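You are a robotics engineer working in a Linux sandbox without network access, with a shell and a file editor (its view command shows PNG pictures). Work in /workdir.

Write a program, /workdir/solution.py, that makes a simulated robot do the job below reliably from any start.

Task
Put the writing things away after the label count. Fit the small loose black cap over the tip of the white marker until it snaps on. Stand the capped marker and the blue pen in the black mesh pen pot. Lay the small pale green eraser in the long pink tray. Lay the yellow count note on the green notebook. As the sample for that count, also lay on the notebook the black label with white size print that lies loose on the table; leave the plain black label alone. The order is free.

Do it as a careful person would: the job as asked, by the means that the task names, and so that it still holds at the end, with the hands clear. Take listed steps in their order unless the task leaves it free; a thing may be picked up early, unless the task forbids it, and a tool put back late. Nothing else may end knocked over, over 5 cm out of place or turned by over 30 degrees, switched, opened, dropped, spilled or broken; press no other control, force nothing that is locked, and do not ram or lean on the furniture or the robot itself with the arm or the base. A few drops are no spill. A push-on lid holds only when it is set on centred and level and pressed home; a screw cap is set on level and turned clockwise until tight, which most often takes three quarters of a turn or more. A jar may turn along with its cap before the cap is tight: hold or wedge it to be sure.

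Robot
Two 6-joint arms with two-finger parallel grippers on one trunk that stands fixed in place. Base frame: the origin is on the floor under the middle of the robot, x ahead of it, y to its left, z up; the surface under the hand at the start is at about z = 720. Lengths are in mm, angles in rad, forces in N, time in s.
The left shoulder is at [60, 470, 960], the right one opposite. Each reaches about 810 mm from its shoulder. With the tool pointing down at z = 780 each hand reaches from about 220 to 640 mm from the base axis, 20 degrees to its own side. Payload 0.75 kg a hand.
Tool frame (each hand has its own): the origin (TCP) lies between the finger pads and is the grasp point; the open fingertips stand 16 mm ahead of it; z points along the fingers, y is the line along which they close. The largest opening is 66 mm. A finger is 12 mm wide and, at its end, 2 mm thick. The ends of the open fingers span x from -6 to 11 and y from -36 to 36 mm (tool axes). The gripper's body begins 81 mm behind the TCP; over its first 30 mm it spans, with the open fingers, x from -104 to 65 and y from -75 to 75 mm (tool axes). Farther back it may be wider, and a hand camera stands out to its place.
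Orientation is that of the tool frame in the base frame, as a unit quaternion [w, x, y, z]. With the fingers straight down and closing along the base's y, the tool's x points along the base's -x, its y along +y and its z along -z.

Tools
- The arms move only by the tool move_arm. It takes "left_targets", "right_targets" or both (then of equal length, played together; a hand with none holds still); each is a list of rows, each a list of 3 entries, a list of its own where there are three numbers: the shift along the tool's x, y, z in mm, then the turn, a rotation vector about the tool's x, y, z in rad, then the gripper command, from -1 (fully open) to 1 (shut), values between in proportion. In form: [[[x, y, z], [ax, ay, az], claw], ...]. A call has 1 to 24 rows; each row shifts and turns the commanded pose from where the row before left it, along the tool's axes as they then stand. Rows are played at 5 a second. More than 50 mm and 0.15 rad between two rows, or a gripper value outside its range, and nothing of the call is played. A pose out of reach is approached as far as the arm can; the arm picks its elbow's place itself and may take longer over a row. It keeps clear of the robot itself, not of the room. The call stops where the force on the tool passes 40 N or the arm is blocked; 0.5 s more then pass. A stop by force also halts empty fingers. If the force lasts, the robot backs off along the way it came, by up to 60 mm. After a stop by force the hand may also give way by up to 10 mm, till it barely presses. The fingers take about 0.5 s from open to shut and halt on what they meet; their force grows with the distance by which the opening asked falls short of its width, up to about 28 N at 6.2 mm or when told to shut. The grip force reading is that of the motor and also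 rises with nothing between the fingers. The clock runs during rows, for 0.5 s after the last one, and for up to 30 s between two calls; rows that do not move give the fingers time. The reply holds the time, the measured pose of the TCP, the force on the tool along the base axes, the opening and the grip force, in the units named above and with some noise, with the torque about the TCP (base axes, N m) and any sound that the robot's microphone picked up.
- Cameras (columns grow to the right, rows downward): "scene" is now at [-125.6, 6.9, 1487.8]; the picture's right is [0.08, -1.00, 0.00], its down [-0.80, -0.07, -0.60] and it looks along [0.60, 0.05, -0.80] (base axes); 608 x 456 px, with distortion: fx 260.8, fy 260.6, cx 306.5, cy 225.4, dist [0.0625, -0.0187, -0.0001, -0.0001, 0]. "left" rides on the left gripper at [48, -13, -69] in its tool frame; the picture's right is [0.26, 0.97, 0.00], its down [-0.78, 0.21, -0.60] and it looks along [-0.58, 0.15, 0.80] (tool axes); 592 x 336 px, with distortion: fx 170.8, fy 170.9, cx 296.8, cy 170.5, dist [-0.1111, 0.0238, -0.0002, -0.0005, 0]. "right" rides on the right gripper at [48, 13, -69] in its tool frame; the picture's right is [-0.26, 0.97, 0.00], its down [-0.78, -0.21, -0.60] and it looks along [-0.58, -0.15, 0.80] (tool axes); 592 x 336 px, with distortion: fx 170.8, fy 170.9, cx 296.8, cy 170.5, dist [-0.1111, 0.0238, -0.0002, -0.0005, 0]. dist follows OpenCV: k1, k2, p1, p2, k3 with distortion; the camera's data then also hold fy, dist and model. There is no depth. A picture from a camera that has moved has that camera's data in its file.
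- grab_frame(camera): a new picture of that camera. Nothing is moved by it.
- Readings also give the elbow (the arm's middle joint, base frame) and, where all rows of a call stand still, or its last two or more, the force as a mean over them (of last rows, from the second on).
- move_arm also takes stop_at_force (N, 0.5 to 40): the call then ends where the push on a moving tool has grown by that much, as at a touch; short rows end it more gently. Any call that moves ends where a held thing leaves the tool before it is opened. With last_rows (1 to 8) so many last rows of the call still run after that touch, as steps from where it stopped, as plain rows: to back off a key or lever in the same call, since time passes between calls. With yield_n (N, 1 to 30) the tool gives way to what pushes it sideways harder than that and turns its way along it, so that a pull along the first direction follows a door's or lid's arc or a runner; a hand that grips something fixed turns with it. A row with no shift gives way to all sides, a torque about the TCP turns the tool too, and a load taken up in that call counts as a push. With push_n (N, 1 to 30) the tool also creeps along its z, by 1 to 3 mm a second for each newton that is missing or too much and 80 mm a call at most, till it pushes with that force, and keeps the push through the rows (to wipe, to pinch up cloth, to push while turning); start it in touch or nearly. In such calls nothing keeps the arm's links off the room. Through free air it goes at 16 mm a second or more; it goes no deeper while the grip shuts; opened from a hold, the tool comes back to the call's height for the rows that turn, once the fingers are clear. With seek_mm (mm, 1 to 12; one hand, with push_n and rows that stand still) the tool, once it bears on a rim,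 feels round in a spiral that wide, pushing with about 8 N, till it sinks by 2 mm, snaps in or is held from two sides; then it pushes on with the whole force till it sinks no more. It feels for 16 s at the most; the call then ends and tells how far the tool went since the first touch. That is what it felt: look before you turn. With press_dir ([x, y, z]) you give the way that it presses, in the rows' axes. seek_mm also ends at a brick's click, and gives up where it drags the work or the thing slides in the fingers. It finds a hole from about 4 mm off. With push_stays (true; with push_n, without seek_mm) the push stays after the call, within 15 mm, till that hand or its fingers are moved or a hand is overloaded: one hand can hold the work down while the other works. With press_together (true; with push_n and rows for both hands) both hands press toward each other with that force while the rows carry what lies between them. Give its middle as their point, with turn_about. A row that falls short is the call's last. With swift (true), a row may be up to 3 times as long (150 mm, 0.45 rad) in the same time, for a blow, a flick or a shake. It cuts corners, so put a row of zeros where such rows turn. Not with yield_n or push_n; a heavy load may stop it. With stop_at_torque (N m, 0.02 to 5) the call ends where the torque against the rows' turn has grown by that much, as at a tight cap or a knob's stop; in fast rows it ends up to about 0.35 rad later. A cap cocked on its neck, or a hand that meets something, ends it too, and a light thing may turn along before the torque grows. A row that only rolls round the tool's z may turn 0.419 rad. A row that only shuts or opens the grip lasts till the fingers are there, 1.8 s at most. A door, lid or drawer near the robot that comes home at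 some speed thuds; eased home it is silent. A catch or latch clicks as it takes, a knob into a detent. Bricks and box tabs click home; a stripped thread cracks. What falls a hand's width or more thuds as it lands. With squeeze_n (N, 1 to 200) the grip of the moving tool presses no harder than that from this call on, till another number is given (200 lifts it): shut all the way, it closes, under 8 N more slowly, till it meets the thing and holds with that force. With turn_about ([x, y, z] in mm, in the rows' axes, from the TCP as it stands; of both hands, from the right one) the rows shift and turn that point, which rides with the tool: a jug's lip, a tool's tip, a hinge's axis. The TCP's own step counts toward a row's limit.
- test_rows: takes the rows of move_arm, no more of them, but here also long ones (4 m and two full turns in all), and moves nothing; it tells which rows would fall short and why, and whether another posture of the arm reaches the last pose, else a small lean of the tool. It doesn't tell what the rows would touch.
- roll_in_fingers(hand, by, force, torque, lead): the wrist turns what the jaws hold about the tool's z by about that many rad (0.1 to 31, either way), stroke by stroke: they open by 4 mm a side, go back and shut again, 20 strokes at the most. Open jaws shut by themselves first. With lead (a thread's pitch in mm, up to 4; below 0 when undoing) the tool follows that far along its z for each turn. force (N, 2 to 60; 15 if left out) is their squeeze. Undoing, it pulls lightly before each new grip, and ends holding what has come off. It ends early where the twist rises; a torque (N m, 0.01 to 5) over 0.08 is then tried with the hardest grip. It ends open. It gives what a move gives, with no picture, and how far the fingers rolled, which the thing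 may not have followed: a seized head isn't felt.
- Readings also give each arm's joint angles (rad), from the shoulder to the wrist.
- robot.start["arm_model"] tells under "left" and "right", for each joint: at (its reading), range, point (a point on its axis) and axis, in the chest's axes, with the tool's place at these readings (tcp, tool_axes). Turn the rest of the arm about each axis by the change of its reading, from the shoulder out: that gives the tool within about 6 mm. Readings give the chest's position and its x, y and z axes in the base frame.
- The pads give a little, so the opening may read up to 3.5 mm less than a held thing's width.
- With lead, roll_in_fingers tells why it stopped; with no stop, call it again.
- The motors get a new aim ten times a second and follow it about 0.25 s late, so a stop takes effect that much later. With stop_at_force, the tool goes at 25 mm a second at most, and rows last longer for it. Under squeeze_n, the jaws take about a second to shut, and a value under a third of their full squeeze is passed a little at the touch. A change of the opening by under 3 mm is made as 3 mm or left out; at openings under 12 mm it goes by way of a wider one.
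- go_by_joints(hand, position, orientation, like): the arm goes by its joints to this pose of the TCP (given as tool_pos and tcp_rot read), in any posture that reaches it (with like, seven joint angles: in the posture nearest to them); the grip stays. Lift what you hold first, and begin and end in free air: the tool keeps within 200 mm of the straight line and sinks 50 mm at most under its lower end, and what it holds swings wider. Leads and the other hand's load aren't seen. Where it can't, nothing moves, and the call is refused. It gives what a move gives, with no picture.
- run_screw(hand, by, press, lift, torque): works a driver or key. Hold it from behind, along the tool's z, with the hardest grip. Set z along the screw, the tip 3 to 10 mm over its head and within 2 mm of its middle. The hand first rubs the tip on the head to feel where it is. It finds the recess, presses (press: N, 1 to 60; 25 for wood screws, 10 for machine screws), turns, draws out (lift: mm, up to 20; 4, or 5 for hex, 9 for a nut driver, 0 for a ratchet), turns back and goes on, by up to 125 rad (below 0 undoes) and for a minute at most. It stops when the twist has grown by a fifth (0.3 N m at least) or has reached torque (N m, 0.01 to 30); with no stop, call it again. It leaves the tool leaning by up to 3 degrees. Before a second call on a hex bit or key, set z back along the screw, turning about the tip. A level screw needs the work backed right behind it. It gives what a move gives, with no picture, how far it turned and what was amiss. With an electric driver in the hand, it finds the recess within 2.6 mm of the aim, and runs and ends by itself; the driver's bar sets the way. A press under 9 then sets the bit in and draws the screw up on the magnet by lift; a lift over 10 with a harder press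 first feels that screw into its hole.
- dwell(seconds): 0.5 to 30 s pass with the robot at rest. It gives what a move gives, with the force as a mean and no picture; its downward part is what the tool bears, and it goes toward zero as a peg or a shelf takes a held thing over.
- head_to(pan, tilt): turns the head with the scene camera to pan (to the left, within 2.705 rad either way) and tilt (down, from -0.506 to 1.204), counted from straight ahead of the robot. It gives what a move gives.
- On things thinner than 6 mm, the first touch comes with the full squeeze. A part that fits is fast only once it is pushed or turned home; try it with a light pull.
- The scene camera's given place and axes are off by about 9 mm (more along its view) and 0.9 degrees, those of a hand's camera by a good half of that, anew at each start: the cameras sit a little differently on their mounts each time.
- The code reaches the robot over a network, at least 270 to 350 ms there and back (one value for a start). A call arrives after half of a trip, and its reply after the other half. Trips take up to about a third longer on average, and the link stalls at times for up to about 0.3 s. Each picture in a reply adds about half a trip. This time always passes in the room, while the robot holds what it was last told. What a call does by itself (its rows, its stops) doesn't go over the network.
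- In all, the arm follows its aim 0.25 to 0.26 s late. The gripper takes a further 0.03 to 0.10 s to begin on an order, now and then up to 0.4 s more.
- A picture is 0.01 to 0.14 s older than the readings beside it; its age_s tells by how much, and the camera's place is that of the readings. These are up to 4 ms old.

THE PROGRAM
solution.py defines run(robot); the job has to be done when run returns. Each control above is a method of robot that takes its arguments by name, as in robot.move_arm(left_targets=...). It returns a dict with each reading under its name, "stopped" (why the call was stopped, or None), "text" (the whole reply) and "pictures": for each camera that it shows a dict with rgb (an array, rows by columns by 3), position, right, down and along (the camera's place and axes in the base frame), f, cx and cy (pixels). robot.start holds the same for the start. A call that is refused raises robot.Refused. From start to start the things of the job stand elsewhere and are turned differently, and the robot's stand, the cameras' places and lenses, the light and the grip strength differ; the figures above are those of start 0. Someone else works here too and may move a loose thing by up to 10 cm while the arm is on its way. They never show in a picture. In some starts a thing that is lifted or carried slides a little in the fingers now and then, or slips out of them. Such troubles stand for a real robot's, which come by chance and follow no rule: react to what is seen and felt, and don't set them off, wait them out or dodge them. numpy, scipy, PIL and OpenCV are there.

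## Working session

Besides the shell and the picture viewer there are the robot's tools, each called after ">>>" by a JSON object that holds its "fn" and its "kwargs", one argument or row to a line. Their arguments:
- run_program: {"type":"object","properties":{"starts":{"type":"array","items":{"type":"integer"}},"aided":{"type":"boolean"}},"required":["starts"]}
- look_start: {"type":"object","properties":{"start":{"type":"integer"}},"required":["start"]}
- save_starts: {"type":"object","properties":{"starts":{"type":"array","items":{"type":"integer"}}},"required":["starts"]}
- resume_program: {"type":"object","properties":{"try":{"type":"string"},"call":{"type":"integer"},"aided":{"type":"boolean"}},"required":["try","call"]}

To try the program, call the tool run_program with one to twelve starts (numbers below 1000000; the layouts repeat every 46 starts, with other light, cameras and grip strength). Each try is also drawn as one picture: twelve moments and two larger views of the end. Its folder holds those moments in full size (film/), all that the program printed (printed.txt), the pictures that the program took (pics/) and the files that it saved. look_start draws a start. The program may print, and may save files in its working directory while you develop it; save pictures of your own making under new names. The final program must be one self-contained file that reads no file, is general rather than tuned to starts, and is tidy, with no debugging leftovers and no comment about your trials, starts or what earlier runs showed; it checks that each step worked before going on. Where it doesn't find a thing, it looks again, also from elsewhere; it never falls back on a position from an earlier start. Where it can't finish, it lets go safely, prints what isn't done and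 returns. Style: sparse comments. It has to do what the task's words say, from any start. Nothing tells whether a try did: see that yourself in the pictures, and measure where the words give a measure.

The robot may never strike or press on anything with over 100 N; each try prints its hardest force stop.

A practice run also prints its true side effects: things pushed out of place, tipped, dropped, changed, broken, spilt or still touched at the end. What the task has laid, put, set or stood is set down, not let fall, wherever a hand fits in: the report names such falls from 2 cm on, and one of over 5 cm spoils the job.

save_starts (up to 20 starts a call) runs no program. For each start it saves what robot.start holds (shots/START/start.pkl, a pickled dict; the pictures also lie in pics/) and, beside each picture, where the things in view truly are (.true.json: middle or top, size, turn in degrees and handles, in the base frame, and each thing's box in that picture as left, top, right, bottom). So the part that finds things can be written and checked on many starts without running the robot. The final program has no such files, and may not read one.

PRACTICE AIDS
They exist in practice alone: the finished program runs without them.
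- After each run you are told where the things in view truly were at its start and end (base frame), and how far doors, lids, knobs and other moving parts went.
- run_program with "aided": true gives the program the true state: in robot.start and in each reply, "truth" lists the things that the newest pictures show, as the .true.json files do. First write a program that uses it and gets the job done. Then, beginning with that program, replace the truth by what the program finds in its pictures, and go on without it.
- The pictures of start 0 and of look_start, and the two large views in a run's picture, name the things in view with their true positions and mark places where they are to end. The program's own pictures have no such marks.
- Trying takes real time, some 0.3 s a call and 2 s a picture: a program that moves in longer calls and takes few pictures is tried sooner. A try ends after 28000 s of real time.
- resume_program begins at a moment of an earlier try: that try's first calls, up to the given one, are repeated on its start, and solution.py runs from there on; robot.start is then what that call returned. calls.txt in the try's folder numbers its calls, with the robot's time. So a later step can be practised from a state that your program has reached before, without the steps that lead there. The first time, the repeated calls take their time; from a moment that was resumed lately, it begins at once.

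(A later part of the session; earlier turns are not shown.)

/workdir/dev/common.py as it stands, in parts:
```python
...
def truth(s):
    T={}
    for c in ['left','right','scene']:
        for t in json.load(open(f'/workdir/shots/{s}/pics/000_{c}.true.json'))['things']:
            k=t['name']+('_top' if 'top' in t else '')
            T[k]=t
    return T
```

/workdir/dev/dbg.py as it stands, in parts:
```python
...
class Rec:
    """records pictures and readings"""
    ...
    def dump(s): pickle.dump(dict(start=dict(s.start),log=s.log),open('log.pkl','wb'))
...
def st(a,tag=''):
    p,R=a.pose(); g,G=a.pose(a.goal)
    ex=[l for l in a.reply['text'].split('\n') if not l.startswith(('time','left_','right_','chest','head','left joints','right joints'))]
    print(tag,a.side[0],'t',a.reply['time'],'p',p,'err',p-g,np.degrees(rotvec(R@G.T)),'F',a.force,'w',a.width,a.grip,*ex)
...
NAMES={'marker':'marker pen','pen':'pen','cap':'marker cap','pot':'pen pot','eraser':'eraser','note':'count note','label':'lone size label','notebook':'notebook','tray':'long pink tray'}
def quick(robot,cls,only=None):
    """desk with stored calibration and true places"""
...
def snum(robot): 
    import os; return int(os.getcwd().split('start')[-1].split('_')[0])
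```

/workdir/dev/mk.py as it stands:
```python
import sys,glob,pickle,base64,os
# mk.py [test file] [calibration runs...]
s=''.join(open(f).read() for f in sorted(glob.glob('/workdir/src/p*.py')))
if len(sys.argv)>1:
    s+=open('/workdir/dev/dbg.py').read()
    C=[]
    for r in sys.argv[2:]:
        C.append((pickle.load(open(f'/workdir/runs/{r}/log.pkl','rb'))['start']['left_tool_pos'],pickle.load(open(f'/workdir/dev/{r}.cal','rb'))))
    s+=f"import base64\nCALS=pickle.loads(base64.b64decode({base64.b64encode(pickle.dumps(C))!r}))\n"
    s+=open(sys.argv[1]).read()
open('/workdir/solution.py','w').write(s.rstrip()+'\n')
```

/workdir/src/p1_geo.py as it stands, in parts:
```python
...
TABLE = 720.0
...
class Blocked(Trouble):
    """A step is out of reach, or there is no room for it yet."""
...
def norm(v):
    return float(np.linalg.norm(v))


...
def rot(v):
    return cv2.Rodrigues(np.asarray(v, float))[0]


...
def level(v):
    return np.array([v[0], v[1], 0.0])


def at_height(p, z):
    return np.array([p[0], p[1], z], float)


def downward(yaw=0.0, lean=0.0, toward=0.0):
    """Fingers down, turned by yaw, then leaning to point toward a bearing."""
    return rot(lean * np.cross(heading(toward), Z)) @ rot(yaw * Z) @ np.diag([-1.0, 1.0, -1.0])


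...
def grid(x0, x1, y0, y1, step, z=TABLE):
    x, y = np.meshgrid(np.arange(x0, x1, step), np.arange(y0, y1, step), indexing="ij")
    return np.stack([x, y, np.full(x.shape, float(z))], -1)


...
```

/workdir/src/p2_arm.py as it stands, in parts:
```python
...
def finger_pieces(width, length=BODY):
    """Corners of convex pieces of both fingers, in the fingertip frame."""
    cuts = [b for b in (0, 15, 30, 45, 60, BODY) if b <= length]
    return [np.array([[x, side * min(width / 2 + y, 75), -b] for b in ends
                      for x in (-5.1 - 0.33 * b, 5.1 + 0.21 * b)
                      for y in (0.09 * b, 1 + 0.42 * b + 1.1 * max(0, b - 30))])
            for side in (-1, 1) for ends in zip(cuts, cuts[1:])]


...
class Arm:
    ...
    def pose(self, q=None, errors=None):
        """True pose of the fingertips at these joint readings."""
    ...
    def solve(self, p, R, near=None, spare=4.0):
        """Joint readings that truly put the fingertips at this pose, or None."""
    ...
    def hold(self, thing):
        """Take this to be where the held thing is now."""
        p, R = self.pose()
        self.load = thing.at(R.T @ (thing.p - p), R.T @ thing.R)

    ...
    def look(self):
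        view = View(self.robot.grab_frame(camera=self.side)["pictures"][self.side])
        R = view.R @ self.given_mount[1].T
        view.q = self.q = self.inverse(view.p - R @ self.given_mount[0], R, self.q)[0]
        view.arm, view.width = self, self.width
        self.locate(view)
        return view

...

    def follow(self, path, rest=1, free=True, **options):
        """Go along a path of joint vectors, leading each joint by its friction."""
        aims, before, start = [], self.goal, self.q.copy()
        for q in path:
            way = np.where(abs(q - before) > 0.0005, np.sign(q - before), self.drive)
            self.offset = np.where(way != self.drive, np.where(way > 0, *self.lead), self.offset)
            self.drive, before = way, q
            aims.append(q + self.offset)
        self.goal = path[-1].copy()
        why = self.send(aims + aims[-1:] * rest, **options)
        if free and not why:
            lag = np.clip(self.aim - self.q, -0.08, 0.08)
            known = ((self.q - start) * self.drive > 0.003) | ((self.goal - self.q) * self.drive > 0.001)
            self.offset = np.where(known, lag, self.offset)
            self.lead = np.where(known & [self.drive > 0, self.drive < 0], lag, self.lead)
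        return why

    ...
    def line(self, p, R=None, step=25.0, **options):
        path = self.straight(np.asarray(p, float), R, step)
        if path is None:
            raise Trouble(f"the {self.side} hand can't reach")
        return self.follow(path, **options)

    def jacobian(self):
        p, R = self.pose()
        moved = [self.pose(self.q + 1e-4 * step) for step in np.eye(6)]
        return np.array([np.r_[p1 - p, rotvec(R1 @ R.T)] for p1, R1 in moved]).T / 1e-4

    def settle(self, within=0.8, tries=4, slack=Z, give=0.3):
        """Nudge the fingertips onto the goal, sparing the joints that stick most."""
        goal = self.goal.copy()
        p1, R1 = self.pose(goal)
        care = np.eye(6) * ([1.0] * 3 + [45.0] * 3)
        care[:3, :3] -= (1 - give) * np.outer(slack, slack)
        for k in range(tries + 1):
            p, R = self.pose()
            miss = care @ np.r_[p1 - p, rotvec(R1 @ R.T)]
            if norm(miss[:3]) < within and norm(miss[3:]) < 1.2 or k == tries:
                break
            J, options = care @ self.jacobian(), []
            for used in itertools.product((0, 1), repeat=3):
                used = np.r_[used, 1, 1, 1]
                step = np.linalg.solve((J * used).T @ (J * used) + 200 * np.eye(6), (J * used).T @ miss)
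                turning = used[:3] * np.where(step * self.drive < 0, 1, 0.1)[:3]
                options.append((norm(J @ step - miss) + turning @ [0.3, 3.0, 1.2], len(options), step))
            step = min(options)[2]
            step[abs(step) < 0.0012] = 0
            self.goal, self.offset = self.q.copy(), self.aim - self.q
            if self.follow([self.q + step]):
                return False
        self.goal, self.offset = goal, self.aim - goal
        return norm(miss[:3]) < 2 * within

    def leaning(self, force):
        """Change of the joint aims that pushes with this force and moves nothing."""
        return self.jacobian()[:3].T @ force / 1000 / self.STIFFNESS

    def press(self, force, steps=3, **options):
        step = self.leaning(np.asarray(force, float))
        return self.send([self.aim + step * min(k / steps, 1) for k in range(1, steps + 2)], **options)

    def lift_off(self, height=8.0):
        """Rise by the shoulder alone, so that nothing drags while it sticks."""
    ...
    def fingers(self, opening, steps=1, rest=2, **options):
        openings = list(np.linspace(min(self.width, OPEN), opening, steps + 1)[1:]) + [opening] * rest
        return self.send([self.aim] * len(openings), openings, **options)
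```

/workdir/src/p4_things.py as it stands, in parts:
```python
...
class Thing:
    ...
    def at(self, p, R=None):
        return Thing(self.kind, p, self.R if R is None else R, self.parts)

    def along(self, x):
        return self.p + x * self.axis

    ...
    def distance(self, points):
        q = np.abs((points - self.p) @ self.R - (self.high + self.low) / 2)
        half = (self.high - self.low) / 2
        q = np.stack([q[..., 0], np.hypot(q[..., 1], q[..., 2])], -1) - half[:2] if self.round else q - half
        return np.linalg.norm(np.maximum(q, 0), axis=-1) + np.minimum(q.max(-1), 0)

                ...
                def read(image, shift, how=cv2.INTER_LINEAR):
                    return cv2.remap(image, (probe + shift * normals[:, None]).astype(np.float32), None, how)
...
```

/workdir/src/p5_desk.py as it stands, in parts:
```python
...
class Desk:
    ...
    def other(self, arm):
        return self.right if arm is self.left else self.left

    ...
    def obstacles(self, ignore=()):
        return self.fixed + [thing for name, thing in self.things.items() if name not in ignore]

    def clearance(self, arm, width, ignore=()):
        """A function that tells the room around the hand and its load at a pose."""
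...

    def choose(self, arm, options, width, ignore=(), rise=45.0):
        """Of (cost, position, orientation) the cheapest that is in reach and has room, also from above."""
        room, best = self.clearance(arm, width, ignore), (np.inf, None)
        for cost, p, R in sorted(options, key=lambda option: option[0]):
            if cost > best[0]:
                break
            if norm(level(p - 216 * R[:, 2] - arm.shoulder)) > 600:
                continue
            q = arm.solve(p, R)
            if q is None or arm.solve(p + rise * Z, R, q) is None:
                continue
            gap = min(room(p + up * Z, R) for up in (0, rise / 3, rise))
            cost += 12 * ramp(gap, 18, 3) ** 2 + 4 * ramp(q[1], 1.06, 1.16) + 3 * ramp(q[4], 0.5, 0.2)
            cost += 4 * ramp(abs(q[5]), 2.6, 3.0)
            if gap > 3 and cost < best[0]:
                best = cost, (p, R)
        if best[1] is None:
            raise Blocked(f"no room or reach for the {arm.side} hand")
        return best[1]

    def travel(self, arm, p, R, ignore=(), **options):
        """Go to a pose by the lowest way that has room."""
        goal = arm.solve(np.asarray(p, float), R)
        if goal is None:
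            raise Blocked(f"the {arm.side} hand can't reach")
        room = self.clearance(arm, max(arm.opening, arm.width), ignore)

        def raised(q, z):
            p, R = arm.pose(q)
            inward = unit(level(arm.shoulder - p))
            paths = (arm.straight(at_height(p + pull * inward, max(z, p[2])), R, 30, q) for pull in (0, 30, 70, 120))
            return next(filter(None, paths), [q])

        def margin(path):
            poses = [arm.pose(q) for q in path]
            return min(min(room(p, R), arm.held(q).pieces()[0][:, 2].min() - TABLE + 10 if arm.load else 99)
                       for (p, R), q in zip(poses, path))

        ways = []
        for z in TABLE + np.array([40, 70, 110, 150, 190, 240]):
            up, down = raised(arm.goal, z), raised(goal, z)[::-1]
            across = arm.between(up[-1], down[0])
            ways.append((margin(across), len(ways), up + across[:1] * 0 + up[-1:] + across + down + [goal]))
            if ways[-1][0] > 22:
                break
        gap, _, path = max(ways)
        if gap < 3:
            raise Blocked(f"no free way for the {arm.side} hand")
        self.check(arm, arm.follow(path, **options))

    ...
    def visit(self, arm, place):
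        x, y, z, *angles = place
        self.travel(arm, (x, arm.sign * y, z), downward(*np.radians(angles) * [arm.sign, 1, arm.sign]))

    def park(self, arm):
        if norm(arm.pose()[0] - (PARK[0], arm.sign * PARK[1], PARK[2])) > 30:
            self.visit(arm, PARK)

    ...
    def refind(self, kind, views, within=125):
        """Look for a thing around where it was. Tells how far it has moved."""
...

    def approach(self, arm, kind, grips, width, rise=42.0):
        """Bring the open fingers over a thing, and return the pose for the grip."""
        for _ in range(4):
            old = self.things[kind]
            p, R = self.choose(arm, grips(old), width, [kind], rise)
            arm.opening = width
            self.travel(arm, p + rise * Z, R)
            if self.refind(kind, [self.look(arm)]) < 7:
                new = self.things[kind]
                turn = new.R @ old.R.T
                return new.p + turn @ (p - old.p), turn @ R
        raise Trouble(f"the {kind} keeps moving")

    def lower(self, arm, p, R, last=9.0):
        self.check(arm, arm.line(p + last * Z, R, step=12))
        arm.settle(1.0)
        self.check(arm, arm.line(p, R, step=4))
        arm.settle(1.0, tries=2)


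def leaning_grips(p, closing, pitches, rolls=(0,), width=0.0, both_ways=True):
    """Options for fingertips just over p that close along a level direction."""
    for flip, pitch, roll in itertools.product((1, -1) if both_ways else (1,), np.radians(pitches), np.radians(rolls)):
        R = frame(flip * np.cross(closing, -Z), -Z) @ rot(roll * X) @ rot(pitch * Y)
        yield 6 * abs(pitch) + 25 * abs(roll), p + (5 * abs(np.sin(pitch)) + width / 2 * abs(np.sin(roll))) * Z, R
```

>>> {"fn": "run_program", "kwargs": {
  "starts": [4,9,11,16],
  "aided": true
}}

```text
start 4: the program ran to its end; ended at 102 s after 52 calls; force stops 0; side effects: none; picture: runs/013_start4/film.png
truly, at the start (base frame, mm): marker pen middle [364.0, -1.0, 727.0], turned -90.0 degrees; pen pot top [331.0, -185.0, 724.0], turned -98.0 degrees; pen middle [225.0, -52.0, 725.0], turned -180.0 degrees; eraser middle [233.0, -240.0, 723.0], turned 125.0 degrees; pen tray top [415.0, -316.0, 724.0], turned 89.0 degrees; count note middle [400.0, 10.0, 720.0], its own corners [[371.0, 23.0, 721.0], [386.0, -18.0, 720.0], [429.0, -3.0, 721.0], [415.0, 38.0, 721.0]], 100% lying open; notebook middle [261.0, 254.0, 726.0], turned -80.0 degrees; lone size label middle [360.0, -100.0, 721.0], its own corners [[346.0, -98.0, 721.0], [351.0, -111.0, 721.0], [374.0, -102.0, 721.0], [369.0, -89.0, 721.0]], 100% lying open; pen pot middle [331.0, -185.0, 769.0], turned -98.0 degrees; xxxl size label middle [492.0, 132.0, 728.0], its own corners [[498.0, 144.0, 730.0], [486.0, 143.0, 725.0], [485.0, 120.0, 726.0], [498.0, 120.0, 733.0]], 100% lying open; long pink tray middle [415.0, -316.0, 725.0], turned 89.0 degrees; xxxl size label middle [498.0, 124.0, 729.0], its own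 corners [[494.0, 137.0, 727.0], [507.0, 135.0, 731.0], [503.0, 111.0, 731.0], [490.0, 113.0, 728.0]], 100% lying open; marker cap middle [239.0, -130.0, 736.0], turned -90.0 degrees; xxxl size label middle [500.0, 164.0, 729.0], its own corners [[509.0, 174.0, 730.0], [495.0, 177.0, 729.0], [491.0, 153.0, 728.0], [504.0, 151.0, 730.0]], 100% lying open; xxxl size label middle [511.0, 157.0, 732.0], its own corners [[498.0, 155.0, 733.0], [507.0, 144.0, 734.0], [525.0, 160.0, 730.0], [515.0, 171.0, 731.0]], 100% lying open; xxxl size label middle [519.0, 107.0, 730.0], its own corners [[530.0, 116.0, 730.0], [532.0, 103.0, 730.0], [509.0, 98.0, 729.0], [506.0, 112.0, 731.0]], 100% lying open
truly, at the end (base frame, mm): marker pen middle [278.0, 0.0, 727.0], turned -90.0 degrees; pen pot top [331.0, -185.0, 724.0], turned -98.0 degrees; pen middle [225.0, -52.0, 725.0], turned -180.0 degrees; eraser middle [233.0, -240.0, 723.0], turned 125.0 degrees; pen tray top [415.0, -316.0, 724.0], turned 89.0 degrees; count note middle [400.0, 10.0, 721.0], its own corners [[371.0, 23.0, 722.0], [386.0, -18.0, 722.0], [429.0, -3.0, 720.0], [415.0, 38.0, 720.0]], 100% lying open; notebook middle [261.0, 254.0, 726.0], turned -80.0 degrees; lone size label middle [359.0, -101.0, 721.0], its own corners [[346.0, -97.0, 721.0], [350.0, -110.0, 721.0], [372.0, -105.0, 721.0], [367.0, -92.0, 721.0]], 100% lying open; long pink tray middle [415.0, -316.0, 725.0], turned 89.0 degrees; filled mailing bag middle [520.0, -463.0, 765.0]; pen pot middle [331.0, -185.0, 769.0], turned -98.0 degrees; count slip middle [350.0, -650.0, 720.0], its own corners [[338.0, -642.0, 721.0], [344.0, -663.0, 721.0], [361.0, -659.0, 721.0], [356.0, -637.0, 721.0]], 100% lying open; sack of cloth offcuts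 middle [621.0, -424.0, 770.0], turned -90.0 degrees; xxxl size label middle [531.0, 211.0, 729.0], its own corners [[519.0, 217.0, 729.0], [520.0, 203.0, 730.0], [543.0, 204.0, 729.0], [543.0, 218.0, 727.0]], 100% lying open; xxxl size label middle [505.0, 186.0, 730.0], its own corners [[509.0, 172.0, 731.0], [518.0, 182.0, 733.0], [502.0, 199.0, 728.0], [492.0, 189.0, 728.0]], 100% lying open; marker cap middle [239.0, -130.0, 736.0], turned -90.0 degrees
TRIAL label short 4 12 10 0
 r t 22.5 p [ 359.6 -101.3  724. ] err [-0.4  0.2  0.2] [-0.3  0.4  0.1] F [-13.6 -15.5   4.8] w 11.8 0.1
 r t 24.1 p [ 358.8 -102.4  721.6] err [-1.2 -0.9 -2.2] [-0.7  0.6  0.1] F [ -9.8 -10.5  15.7] w 11.5 0.1
    label shut [360.0, -100.0, 721.0] edges [21.6 13.9 21.8 13. ] open 1.0 top 721.0 up 1.0 w 0.0 23.9
    label lifted None [360.0, -100.0, 721.0] edges [21.8 13.6 21.6 14.6] open 1.0 top 721.0 up 1.0 w 0.0 24.4
    label free [360.0, -100.0, 721.0] edges [21.8 13.6 21.6 14.6] open 1.0 top 721.0 up 1.0 w 30.0 0.1
    label pressed [359.0, -101.0, 721.0] edges [21.6 13.6 22.6 13.9] open 1.0 top 721.0 up 1.0 w 40.0 0.0
TRIAL note long 17 20 10 0
TROUBLE no room or reach for the left hand

start 9: the program ran to its end; ended at 91 s after 51 calls; force stops 0; side effects: none; picture: runs/013_start9/film.png
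truly, at the start (base frame, mm): marker pen middle [414.0, 49.0, 727.0], turned -90.0 degrees; pen pot top [340.0, -219.0, 724.0], turned 81.0 degrees; pen middle [371.0, 0.0, 725.0], turned 166.0 degrees; eraser middle [291.0, -114.0, 723.0], turned -132.0 degrees; pen tray top [475.0, -235.0, 724.0], turned -90.0 degrees; count note middle [450.0, 60.0, 720.0], its own corners [[421.0, 73.0, 721.0], [436.0, 32.0, 720.0], [479.0, 47.0, 721.0], [465.0, 88.0, 721.0]], 100% lying open; notebook middle [289.0, 330.0, 726.0], turned -113.0 degrees; lone size label middle [410.0, -50.0, 721.0], its own corners [[396.0, -48.0, 721.0], [401.0, -61.0, 721.0], [424.0, -52.0, 721.0], [419.0, -39.0, 721.0]], 100% lying open; pen pot middle [340.0, -219.0, 769.0], turned 81.0 degrees; marker cap middle [289.0, -80.0, 736.0], turned -90.0 degrees; xxxl size label middle [542.0, 182.0, 728.0], its own corners [[548.0, 194.0, 730.0], [536.0, 193.0, 725.0], [535.0, 170.0, 726.0], [548.0, 170.0, 733.0]], 100% lying open; xxxl size label middle [555.0, 236.0, 730.0], its own corners [[559.0, 222.0, 731.0], [568.0, 232.0, 733.0], [552.0, 249.0, 728.0], [542.0, 239.0, 728.0]], 100% lying open; xxxl size label middle [569.0, 157.0, 730.0], its own corners [[580.0, 166.0, 730.0], [582.0, 153.0, 730.0], [559.0, 148.0, 729.0], [556.0, 162.0, 731.0]], 100% lying open; square number 8 tub middle [600.0, 206.0, 756.0], turned -90.0 degrees; xxxl size label middle [581.0, 184.0, 730.0], its own corners [[581.0, 198.0, 729.0], [593.0, 191.0, 728.0], [580.0, 170.0, 731.0], [568.0, 178.0, 732.0]], 100% lying open; xxxl size label middle [585.0, 236.0, 731.0], its own corners [[571.0, 237.0, 731.0], [579.0, 249.0, 732.0], [599.0, 235.0, 731.0], [591.0, 224.0, 730.0]], 100% lying open
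truly, at the end (base frame, mm): marker pen middle [329.0, 50.0, 727.0], turned -90.0 degrees; pen pot top [340.0, -219.0, 724.0], turned 81.0 degrees; pen middle [371.0, 0.0, 725.0], turned 166.0 degrees; eraser middle [291.0, -114.0, 723.0], turned -132.0 degrees; pen tray top [475.0, -235.0, 724.0], turned -90.0 degrees; count note middle [450.0, 60.0, 721.0], its own corners [[421.0, 73.0, 722.0], [436.0, 32.0, 722.0], [479.0, 47.0, 720.0], [465.0, 88.0, 720.0]], 100% lying open; notebook middle [289.0, 330.0, 726.0], turned -113.0 degrees; lone size label middle [406.0, -52.0, 722.0], its own corners [[393.0, -49.0, 721.0], [398.0, -62.0, 721.0], [419.0, -54.0, 721.0], [415.0, -41.0, 721.0]], 100% lying open; pen pot middle [340.0, -219.0, 769.0], turned 81.0 degrees; count slip middle [400.0, -600.0, 720.0], its own corners [[388.0, -592.0, 721.0], [394.0, -613.0, 721.0], [411.0, -609.0, 721.0], [406.0, -587.0, 721.0]], 100% lying open; filled mailing bag middle [570.0, -413.0, 765.0]; long pink tray middle [475.0, -235.0, 725.0], turned -90.0 degrees; xxxl size label middle [547.0, 243.0, 727.0], its own corners [[553.0, 256.0, 725.0], [539.0, 254.0, 725.0], [542.0, 230.0, 727.0], [556.0, 232.0, 728.0]], 100% lying open; xxxl size label middle [564.0, 256.0, 728.0], its own corners [[553.0, 265.0, 727.0], [551.0, 251.0, 728.0], [574.0, 247.0, 729.0], [577.0, 260.0, 728.0]], 100% lying open; xxxl size label middle [555.0, 236.0, 730.0], its own corners [[559.0, 222.0, 731.0], [568.0, 232.0, 733.0], [552.0, 249.0, 728.0], [542.0, 239.0, 728.0]], 100% lying open; xxxl size label middle [576.0, 247.0, 730.0], its own corners [[590.0, 246.0, 730.0], [582.0, 234.0, 729.0], [562.0, 248.0, 731.0], [571.0, 260.0, 732.0]], 100% lying open
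TRIAL label long 0 30 6 12
 r t 17.0 p [406.  -50.1 721.7] err [ 0.4 -0.1 -0.8] [-0.4  0.3  0.1] F [-12.8 -14.7   3.9] w 29.9 0.0
 r t 18.6 p [405.8 -50.2 719.8] err [ 0.2 -0.2 -2.7] [-0.4  0.3  0.1] F [-6.3 -7.2 10.3] w 29.9 0.1
    label shut [412.0, -50.0, 725.0] edges [10.4 14.9 10.8 13.9] open 0.71 top 729.0 up 1.0 w 12.6 2.3
    label lifted None [412.0, -48.0, 759.0] edges [ 9.8 13.6 10.8 13.9] open 0.71 top 763.0 up 1.0 w 11.9 0.1
    label free [408.0, -50.0, 722.0] edges [22.5 13.9 22.1 14.9] open 1.0 top 724.0 up 1.0 w 29.9 0.1
    label pressed [406.0, -52.0, 722.0] edges [23.4 13.9 22.5 13.6] open 1.0 top 723.0 up 1.0 w 40.0 0.0
TRIAL note long 0 52 6 30
TROUBLE no room or reach for the left hand

start 11: the program ran to its end; ended at 96 s after 49 calls; force stops 0; side effects: none; picture: runs/013_start11/film.png
truly, at the start (base frame, mm): marker pen middle [464.0, -51.0, 727.0], turned -90.0 degrees; pen pot top [289.0, -277.0, 724.0], turned 14.0 degrees; pen middle [368.0, -130.0, 725.0], turned -7.0 degrees; eraser middle [279.0, -431.0, 723.0], turned -145.0 degrees; pen tray top [526.0, -335.0, 724.0], turned -90.0 degrees; count note middle [500.0, -40.0, 720.0], its own corners [[471.0, -27.0, 721.0], [486.0, -68.0, 720.0], [529.0, -53.0, 721.0], [515.0, -12.0, 721.0]], 100% lying open; notebook middle [425.0, 212.0, 726.0], turned 10.0 degrees; lone size label middle [460.0, -150.0, 721.0], its own corners [[446.0, -148.0, 721.0], [451.0, -161.0, 721.0], [474.0, -152.0, 721.0], [469.0, -139.0, 721.0]], 100% lying open; pen pot middle [289.0, -277.0, 769.0], turned 14.0 degrees; long pink tray middle [526.0, -335.0, 725.0], turned -90.0 degrees; marker cap middle [339.0, -180.0, 736.0], turned -90.0 degrees; filled mailing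 bag middle [620.0, -513.0, 765.0]; tape tag middle [583.0, -140.0, 721.0], turned -72.0 degrees; xxxl size label middle [592.0, 82.0, 728.0], its own corners [[598.0, 94.0, 730.0], [586.0, 94.0, 725.0], [585.0, 70.0, 726.0], [598.0, 70.0, 733.0]], 100% lying open; xxxl size label middle [598.0, 74.0, 729.0], its own corners [[594.0, 87.0, 727.0], [607.0, 85.0, 731.0], [603.0, 61.0, 731.0], [590.0, 63.0, 728.0]], 100% lying open; xxxl size label middle [606.0, 65.0, 727.0], its own corners [[615.0, 76.0, 728.0], [602.0, 78.0, 726.0], [597.0, 55.0, 726.0], [610.0, 52.0, 727.0]], 100% lying open
truly, at the end (base frame, mm): marker pen middle [377.0, -50.0, 727.0], turned -91.0 degrees; pen pot top [289.0, -277.0, 724.0], turned 14.0 degrees; pen middle [368.0, -130.0, 725.0], turned -7.0 degrees; eraser middle [279.0, -431.0, 723.0], turned -145.0 degrees; pen tray top [526.0, -335.0, 724.0], turned -90.0 degrees; count note middle [500.0, -40.0, 721.0], its own corners [[471.0, -27.0, 722.0], [486.0, -68.0, 722.0], [529.0, -53.0, 720.0], [515.0, -11.0, 720.0]], 100% lying open; notebook middle [425.0, 212.0, 726.0], turned 10.0 degrees; lone size label middle [461.0, -150.0, 721.0], its own corners [[447.0, -147.0, 721.0], [451.0, -160.0, 721.0], [474.0, -152.0, 721.0], [469.0, -139.0, 721.0]], 100% lying open; pen pot middle [289.0, -277.0, 769.0], turned 14.0 degrees; long pink tray middle [526.0, -335.0, 725.0], turned -90.0 degrees; marker cap middle [339.0, -180.0, 736.0], turned -90.0 degrees; filled mailing bag middle [620.0, -513.0, 765.0]; count slip middle [450.0, -700.0, 720.0], its own corners [[439.0, -692.0, 721.0], [444.0, -713.0, 721.0], [461.0, -708.0, 721.0], [456.0, -687.0, 721.0]], 100% lying open; tape tag middle [583.0, -140.0, 721.0], turned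 -72.0 degrees; sack of cloth offcuts middle [721.0, -474.0, 770.0], turned -90.0 degrees; xxxl size label middle [605.0, 136.0, 730.0], its own corners [[609.0, 122.0, 731.0], [618.0, 132.0, 733.0], [602.0, 149.0, 728.0], [592.0, 139.0, 728.0]], 100% lying open
TRIAL label long 0 12 10 0
 r t 15.3 p [ 458.3 -151.7  721.6] err [ 0.4  0.1 -0.9] [-0.  -0.2  0.1] F [-12.8 -11.9   5.8] w 12.0 0.0
 r t 17.0 p [ 458.2 -151.7  720.1] err [ 0.3  0.1 -2.4] [-0.  -0.2  0. ] F [-4.5 -4.4 15.4] w 12.0 0.1
    label shut [460.0, -150.0, 720.0] edges [18.4 13.6 19.3 13.9] open 1.0 top 721.0 up 1.0 w 3.4 3.5
    label lifted None [459.0, -151.0, 721.0] edges [23.4 13.6 24.4 13.9] open 1.0 top 721.0 up 1.0 w 0.0 26.1
    label free [459.0, -151.0, 721.0] edges [23.4 13.6 24.4 13.9] open 1.0 top 721.0 up 1.0 w 30.0 0.0
    label pressed [461.0, -150.0, 721.0] edges [23.4 13.6 24.4 13.9] open 1.0 top 721.0 up 1.0 w 40.1 0.0
TRIAL note diag 23 24 10 0
TROUBLE no room or reach for the right hand

start 16: the program ran to its end; ended at 75 s after 43 calls; force stops 0; side effects: none; picture: runs/013_start16/film.png
truly, at the start (base frame, mm): marker pen middle [414.0, -51.0, 727.0], turned -90.0 degrees; pen pot top [382.0, -324.0, 724.0], turned -95.0 degrees; pen middle [247.0, -59.0, 725.0], turned 179.0 degrees; eraser middle [349.0, -405.0, 723.0], turned 104.0 degrees; pen tray top [475.0, -335.0, 724.0], turned -90.0 degrees; count note middle [450.0, -40.0, 720.0], its own corners [[421.0, -27.0, 721.0], [436.0, -68.0, 720.0], [479.0, -53.0, 721.0], [465.0, -12.0, 721.0]], 100% lying open; notebook middle [353.0, 130.0, 726.0], turned -13.0 degrees; lone size label middle [410.0, -150.0, 721.0], its own corners [[396.0, -148.0, 721.0], [401.0, -161.0, 721.0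], [424.0, -152.0, 721.0], [419.0, -139.0, 721.0]], 100% lying open; pen pot middle [382.0, -324.0, 769.0], turned -95.0 degrees; marker cap middle [289.0, -180.0, 736.0], turned -90.0 degrees; long pink tray middle [475.0, -335.0, 725.0], turned -90.0 degrees; tape tag middle [533.0, -140.0, 721.0], turned -72.0 degrees; filled mailing bag middle [570.0, -513.0, 765.0]; xxxl size label middle [542.0, 82.0, 728.0], its own corners [[548.0, 94.0, 730.0], [536.0, 93.0, 725.0], [535.0, 70.0, 726.0], [548.0, 70.0, 733.0]], 100% lying open; square number 8 tub middle [600.0, 106.0, 756.0], turned -90.0 degrees
truly, at the end (base frame, mm): marker pen middle [325.0, -54.0, 727.0], turned -91.0 degrees; pen pot top [382.0, -324.0, 724.0], turned -95.0 degrees; pen middle [247.0, -69.0, 725.0], turned 160.0 degrees; eraser middle [349.0, -405.0, 723.0], turned 104.0 degrees; pen tray top [475.0, -335.0, 724.0], turned -90.0 degrees; count note middle [450.0, -40.0, 721.0], its own corners [[421.0, -27.0, 722.0], [436.0, -68.0, 722.0], [479.0, -53.0, 720.0], [465.0, -12.0, 720.0]], 100% lying open; notebook middle [353.0, 130.0, 726.0], turned -13.0 degrees; lone size label middle [407.0, -127.0, 723.0], its own corners [[396.0, -131.0, 727.0], [395.0, -127.0, 721.0], [417.0, -120.0, 721.0], [418.0, -123.0, 726.0]], 76% lying open; pen pot middle [382.0, -324.0, 769.0], turned -95.0 degrees; long pink tray middle [475.0, -335.0, 725.0], turned -90.0 degrees; filled mailing bag middle [570.0, -513.0, 765.0]; marker cap middle [289.0, -180.0, 736.0], turned -90.0 degrees; count slip middle [400.0, -700.0, 720.0], its own corners [[388.0, -692.0, 721.0], [394.0, -713.0, 721.0], [411.0, -709.0, 721.0], [406.0, -687.0, 721.0]], 100% lying open; sack of cloth offcuts middle [671.0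, -474.0, 770.0], turned -90.0 degrees; tape tag middle [533.0, -140.0, 721.0], turned -72.0 degrees; xxxl size label middle [542.0, 82.0, 728.0], its own corners [[548.0, 94.0, 730.0], [536.0, 93.0, 725.0], [535.0, 70.0, 726.0], [548.0, 70.0, 733.0]], 100% lying open
TRIAL label short 0 19 6 3
 r t 19.2 p [ 402.8 -152.4  722. ] err [ 0.7 -0.1 -0.5] [-0.2  0.3 -0.3] F [-12.2 -10.6   6. ] w 19.1 0.1
 r t 20.9 p [ 402.8 -152.4  719.4] err [ 0.7 -0.1 -3.1] [-0.2  0.3 -0.3] F [ 2.   2.4 10.9] w 19.1 0.2
    label shut [410.0, -150.0, 723.0] edges [23.1  5.4 23.3  2.2] open 0.56 top 728.0 up 1.0 w 4.0 4.5
    label lifted None [411.0, -150.0, 754.0] edges [24.4  2.2 23.8  1. ] open 0.51 top 759.0 up 1.0 w 2.5 1.3
    label free [411.0, -139.0, 723.0] edges [23.5  6.7 23.6  5.8] open 0.76 top 727.0 up -0.5 w 29.5 0.1
    label pressed [407.0, -127.0, 723.0] edges [23.4  7.3 23.1  5.9] open 0.76 top 727.0 up -0.6 w 40.0 0.1
TRIAL note long 0 14 10 0
TROUBLE no room or reach for the right hand
```

```bash
cd /workdir
python3 - <<'E'
s=open('src/p2_arm.py').read()
s=s.replace("side * min(width / 2 + y, 75), -b]","side * (width / 2 + min(y, 42)), -b]")
s=s.replace('''    def follow(self, path, rest=1, free=True, **options):
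        """Go along a path of joint vectors, leading each joint by its friction."""
        aims, before, start = [], self.goal, self.q.copy()''','''    def follow(self, path, rest=1, push=None, **options):
        """Go along a path of joint vectors, leading each joint by its friction."""
        aims, before, start = [], self.goal, self.q.copy()''')
s=s.replace("aims.append(q + self.offset)","aims.append(q + self.offset + (0 if push is None else self.leaning(push, q)))")
s=s.replace("if free and not why:","if push is None and not why:")
s=s.replace('''    def jacobian(self):
        p, R = self.pose()
        moved = [self.pose(self.q + 1e-4 * step) for step in np.eye(6)]''','''    def jacobian(self, q):
        p, R = self.pose(q)
        moved = [self.pose(q + 1e-4 * step) for step in np.eye(6)]''')
s=s.replace("care @ self.jacobian(), []","care @ self.jacobian(self.q), []")
s=s.replace('''    def leaning(self, force):''','''    def leaning(self, force, q):''').replace("self.jacobian()[:3].T","self.jacobian(q)[:3].T").replace("self.leaning(np.asarray(force, float))","self.leaning(force, self.q)")
open('src/p2_arm.py','w').write(s)
s=open('src/p5_desk.py').read()
s=s.replace('''    def choose(self, arm, options, width, ignore=(), rise=45.0):
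        """Of (cost, position, orientation) the cheapest that is in reach and has room, also from above."""
''','''    def choose(self, arm, options, width, ignore=(), via=(45 * Z,)):
        """Of (cost, position, orientation) the cheapest that has reach and room, also when shifted by via."""
''')
s=s.replace("if q is None or arm.solve(p + rise * Z, R, q) is None:","if q is None or any(arm.solve(p + shift, R, q) is None for shift in via):")
s=s.replace("gap = min(room(p + up * Z, R) for up in (0, rise / 3, rise))","gap = min(room(p + t * shift, R) for shift in via for t in np.linspace(0, 1, 2 + int(norm(shift) / 25)))")
s=s.replace('''    def approach(self, arm, kind, grips, width, rise=42.0):''','''    def approach(self, arm, kind, grips, width, rise=42.0, via=()):''').replace("width, [kind], rise)","width, [kind], (rise * Z, *via))")
s=s.replace("up + across[:1] * 0 + up[-1:]","up + up[-1:]")
open('src/p5_desk.py','w').write(s)
E
cat > src/p6_jobs.py <<'E'
# ---------------------------------------------------------------- the jobs

class Tidy(Desk):
    """The steps of the job."""

    def spots(self, step=20):
        return grid(max(self.near + 60, 240), self.back - 40, -330, 330, step).reshape(-1, 3)

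    def gap(self, points, ignore):
        """Room on the table around these points."""
        return np.min([thing.distance(points + 2 * Z) for thing in self.obstacles(ignore)], 0)

    def bow_grips(self, sheet):
        for k in range(2 if sheet.kind == "note" else 1):
            yield from leaning_grips(at_height(sheet.p, TABLE + 2), sheet.R[:, k], (0, 7, -7, 14, -14))

    def slide(self, kind, F=7, how=0):
        """Slide a sheet with the fingertips toward where the left hand can take it."""
        sheet = self.things[kind]
        size, width = sheet.high[0] + 4, round(sheet.high[0] * 0.8)
        room = self.clearance(self.left, 2 * size, [kind])

        def awkward(p):
            gap = max(room(p, R) for cost, p, R in self.bow_grips(sheet.at(p)) if cost == 0)
            return max(0, norm(level(p - self.left.shoulder)) - 555) + 3 * np.clip(20 - gap, 0, 30)

        def touches(sheet):
            for yaw, lean in itertools.product(np.radians(np.arange(0, 360, 30)), (0, 10, 20, 30, -10, -20, -30)):
                closing = rot(yaw * Z) @ sheet.R[:, 0]
                for cost, p, R in leaning_grips(at_height(sheet.p, TABLE + 2.5), closing, [lean], both_ways=False):
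                    yield cost + abs(np.sin(yaw)), p, R

        goals = self.spots()
        goals = goals[np.linalg.norm(goals - sheet.p, axis=1) < 260]
        ways = np.linspace(at_height(sheet.p, TABLE), goals, 20)[3:]
        goals = goals[self.gap(ways, [kind]).min(0) > min(size + 4, self.gap(sheet.p, [kind]) - 2)]
        now = awkward(sheet.p)
        ranked = sorted((awkward(p) + 0.08 * norm(p - sheet.p), k) for k, p in enumerate(goals))
        arms = sorted(self.arms, key=lambda arm: norm(sheet.p - arm.shoulder))
        for (cost, k), arm in itertools.product(ranked[:40:3], arms):
            shift = level(goals[k] - sheet.p)
            if cost > now - 8:
                break
            try:
                self.choose(arm, touches(sheet), width, [kind], (42 * Z, shift))
            except Blocked:
                continue
            self.park(self.other(arm))
            p, R = self.approach(arm, kind, touches, width, via=[shift])
            if norm(self.things[kind].p - sheet.p) > 10:
                return
            self.lower(arm, p, R)
            if how == 0:
                arm.press(-F * Z)
                why = arm.line(p + shift - Z, R, step=9, push=-F * Z)
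            else:
                why = arm.line(p + shift - Z, R, step=9, push=0 * Z, push_n=F)
            st(arm,str(why))
            arm.lift_off()
            arm.opening = 40
            arm.line(p + shift + 45 * Z, R)
            print('goal', sheet.p + shift)
            self.things[kind] = sheet.at(sheet.p + shift)
            self.refind(kind, [self.look(arm)])
            return
        raise Blocked(f"no way to slide the {kind}")


E
cat > dev/t.py <<'E'
def run(robot):
    robot=Rec(robot); d=quick(robot,Tidy)
    try: body(robot,d,snum(robot))
    except Trouble as e: print('TROUBLE',e)
    finally:
        robot.dump()
        for a in d.arms: d.visit(a,(330,420,900,0,20,120))
def state(robot,d,a,k,tag,look=True):
    if look: d.look(a)
    t=robot.truth[NAMES[k]]; c=np.array(t['own_corners']); e=[norm(c[i]-c[i-1]) for i in range(4)]
    print('   ',k,tag,t['centre'],'edges',np.array(e),'open',t['lies_open'],'top',t['top_z'],'w',a.width,a.grip)
def bow(robot,d,k,F,close):
    a=d.left; d.park(d.right); w=2*d.things[k].high[0]+7
    p,R=d.approach(a,k,d.bow_grips,w); print('seen err',d.things[k].p-d.G-robot.truth[NAMES[k]]['centre'],d.things[k].match); d.lower(a,p,R); a.press(-F*Z); st(a)
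    a.fingers(close,rest=1); state(robot,d,a,k,'shut'); a.lift_off(); why=a.line(p+30*Z,R,step=7); state(robot,d,a,k,'lifted '+str(why))
    a.line(p+[-30,60,40]); a.line(p+30*Z); robot.dwell(seconds=10)
    a.line(p+1*Z,R,step=6); state(robot,d,a,k,'down'); a.fingers(w+4); a.lift_off(); a.line(p+40*Z,R); state(robot,d,a,k,'free')
def body(robot,d,s):
    L,R=d.arms; d.park(L)
    P={0:(7,0,6,17,34),1:(4,1,6,15,30),4:(7,0,6,19,38),9:(5,0,4,17,26),11:(7,1,8,15,34),16:(10,0,6,17,22)}[s]
    a=R if d.things['note'].p[1]<-10 else L
    if a is L: d.park(R)
    p,Rr=d.approach(a,'marker',lambda t:leaning_grips(at_height(t.along(-20),TABLE+2),t.R[:,1],(0,10,-10,20,-20)),34); d.lower(a,p,Rr); a.fingers(0); a.lift_off(); a.line(p+25*Z)
    g=at_height(d.things['notebook'].p,737) if a is L else np.array([d.back-90,-600,723.]); Rr=downward()
    a.hold(d.things.pop('marker').at(p+25*Z)); a.load=None
    d.travel(a,g+30*Z,Rr,ignore=['notebook']); a.line(g,step=6); a.fingers(34); a.line(g+50*Z)
    for k,close in(('note',P[4]),('label',P[3])):
        for _ in range(2):
            try: d.slide(k,*P[:2]); state(robot,d,L,k,'slid',False)
            except Blocked as e: print(e); break
        try: bow(robot,d,k,P[2],close)
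        except Blocked as e: print(e)
        d.things[k]=d.things[k].at(at_height(robot.truth[NAMES[k]]['centre']+d.G,720.3))
E
python3 dev/mk.py dev/t.py 005_start{0,1,4,9,11,16}
```

```text
(no output)
```

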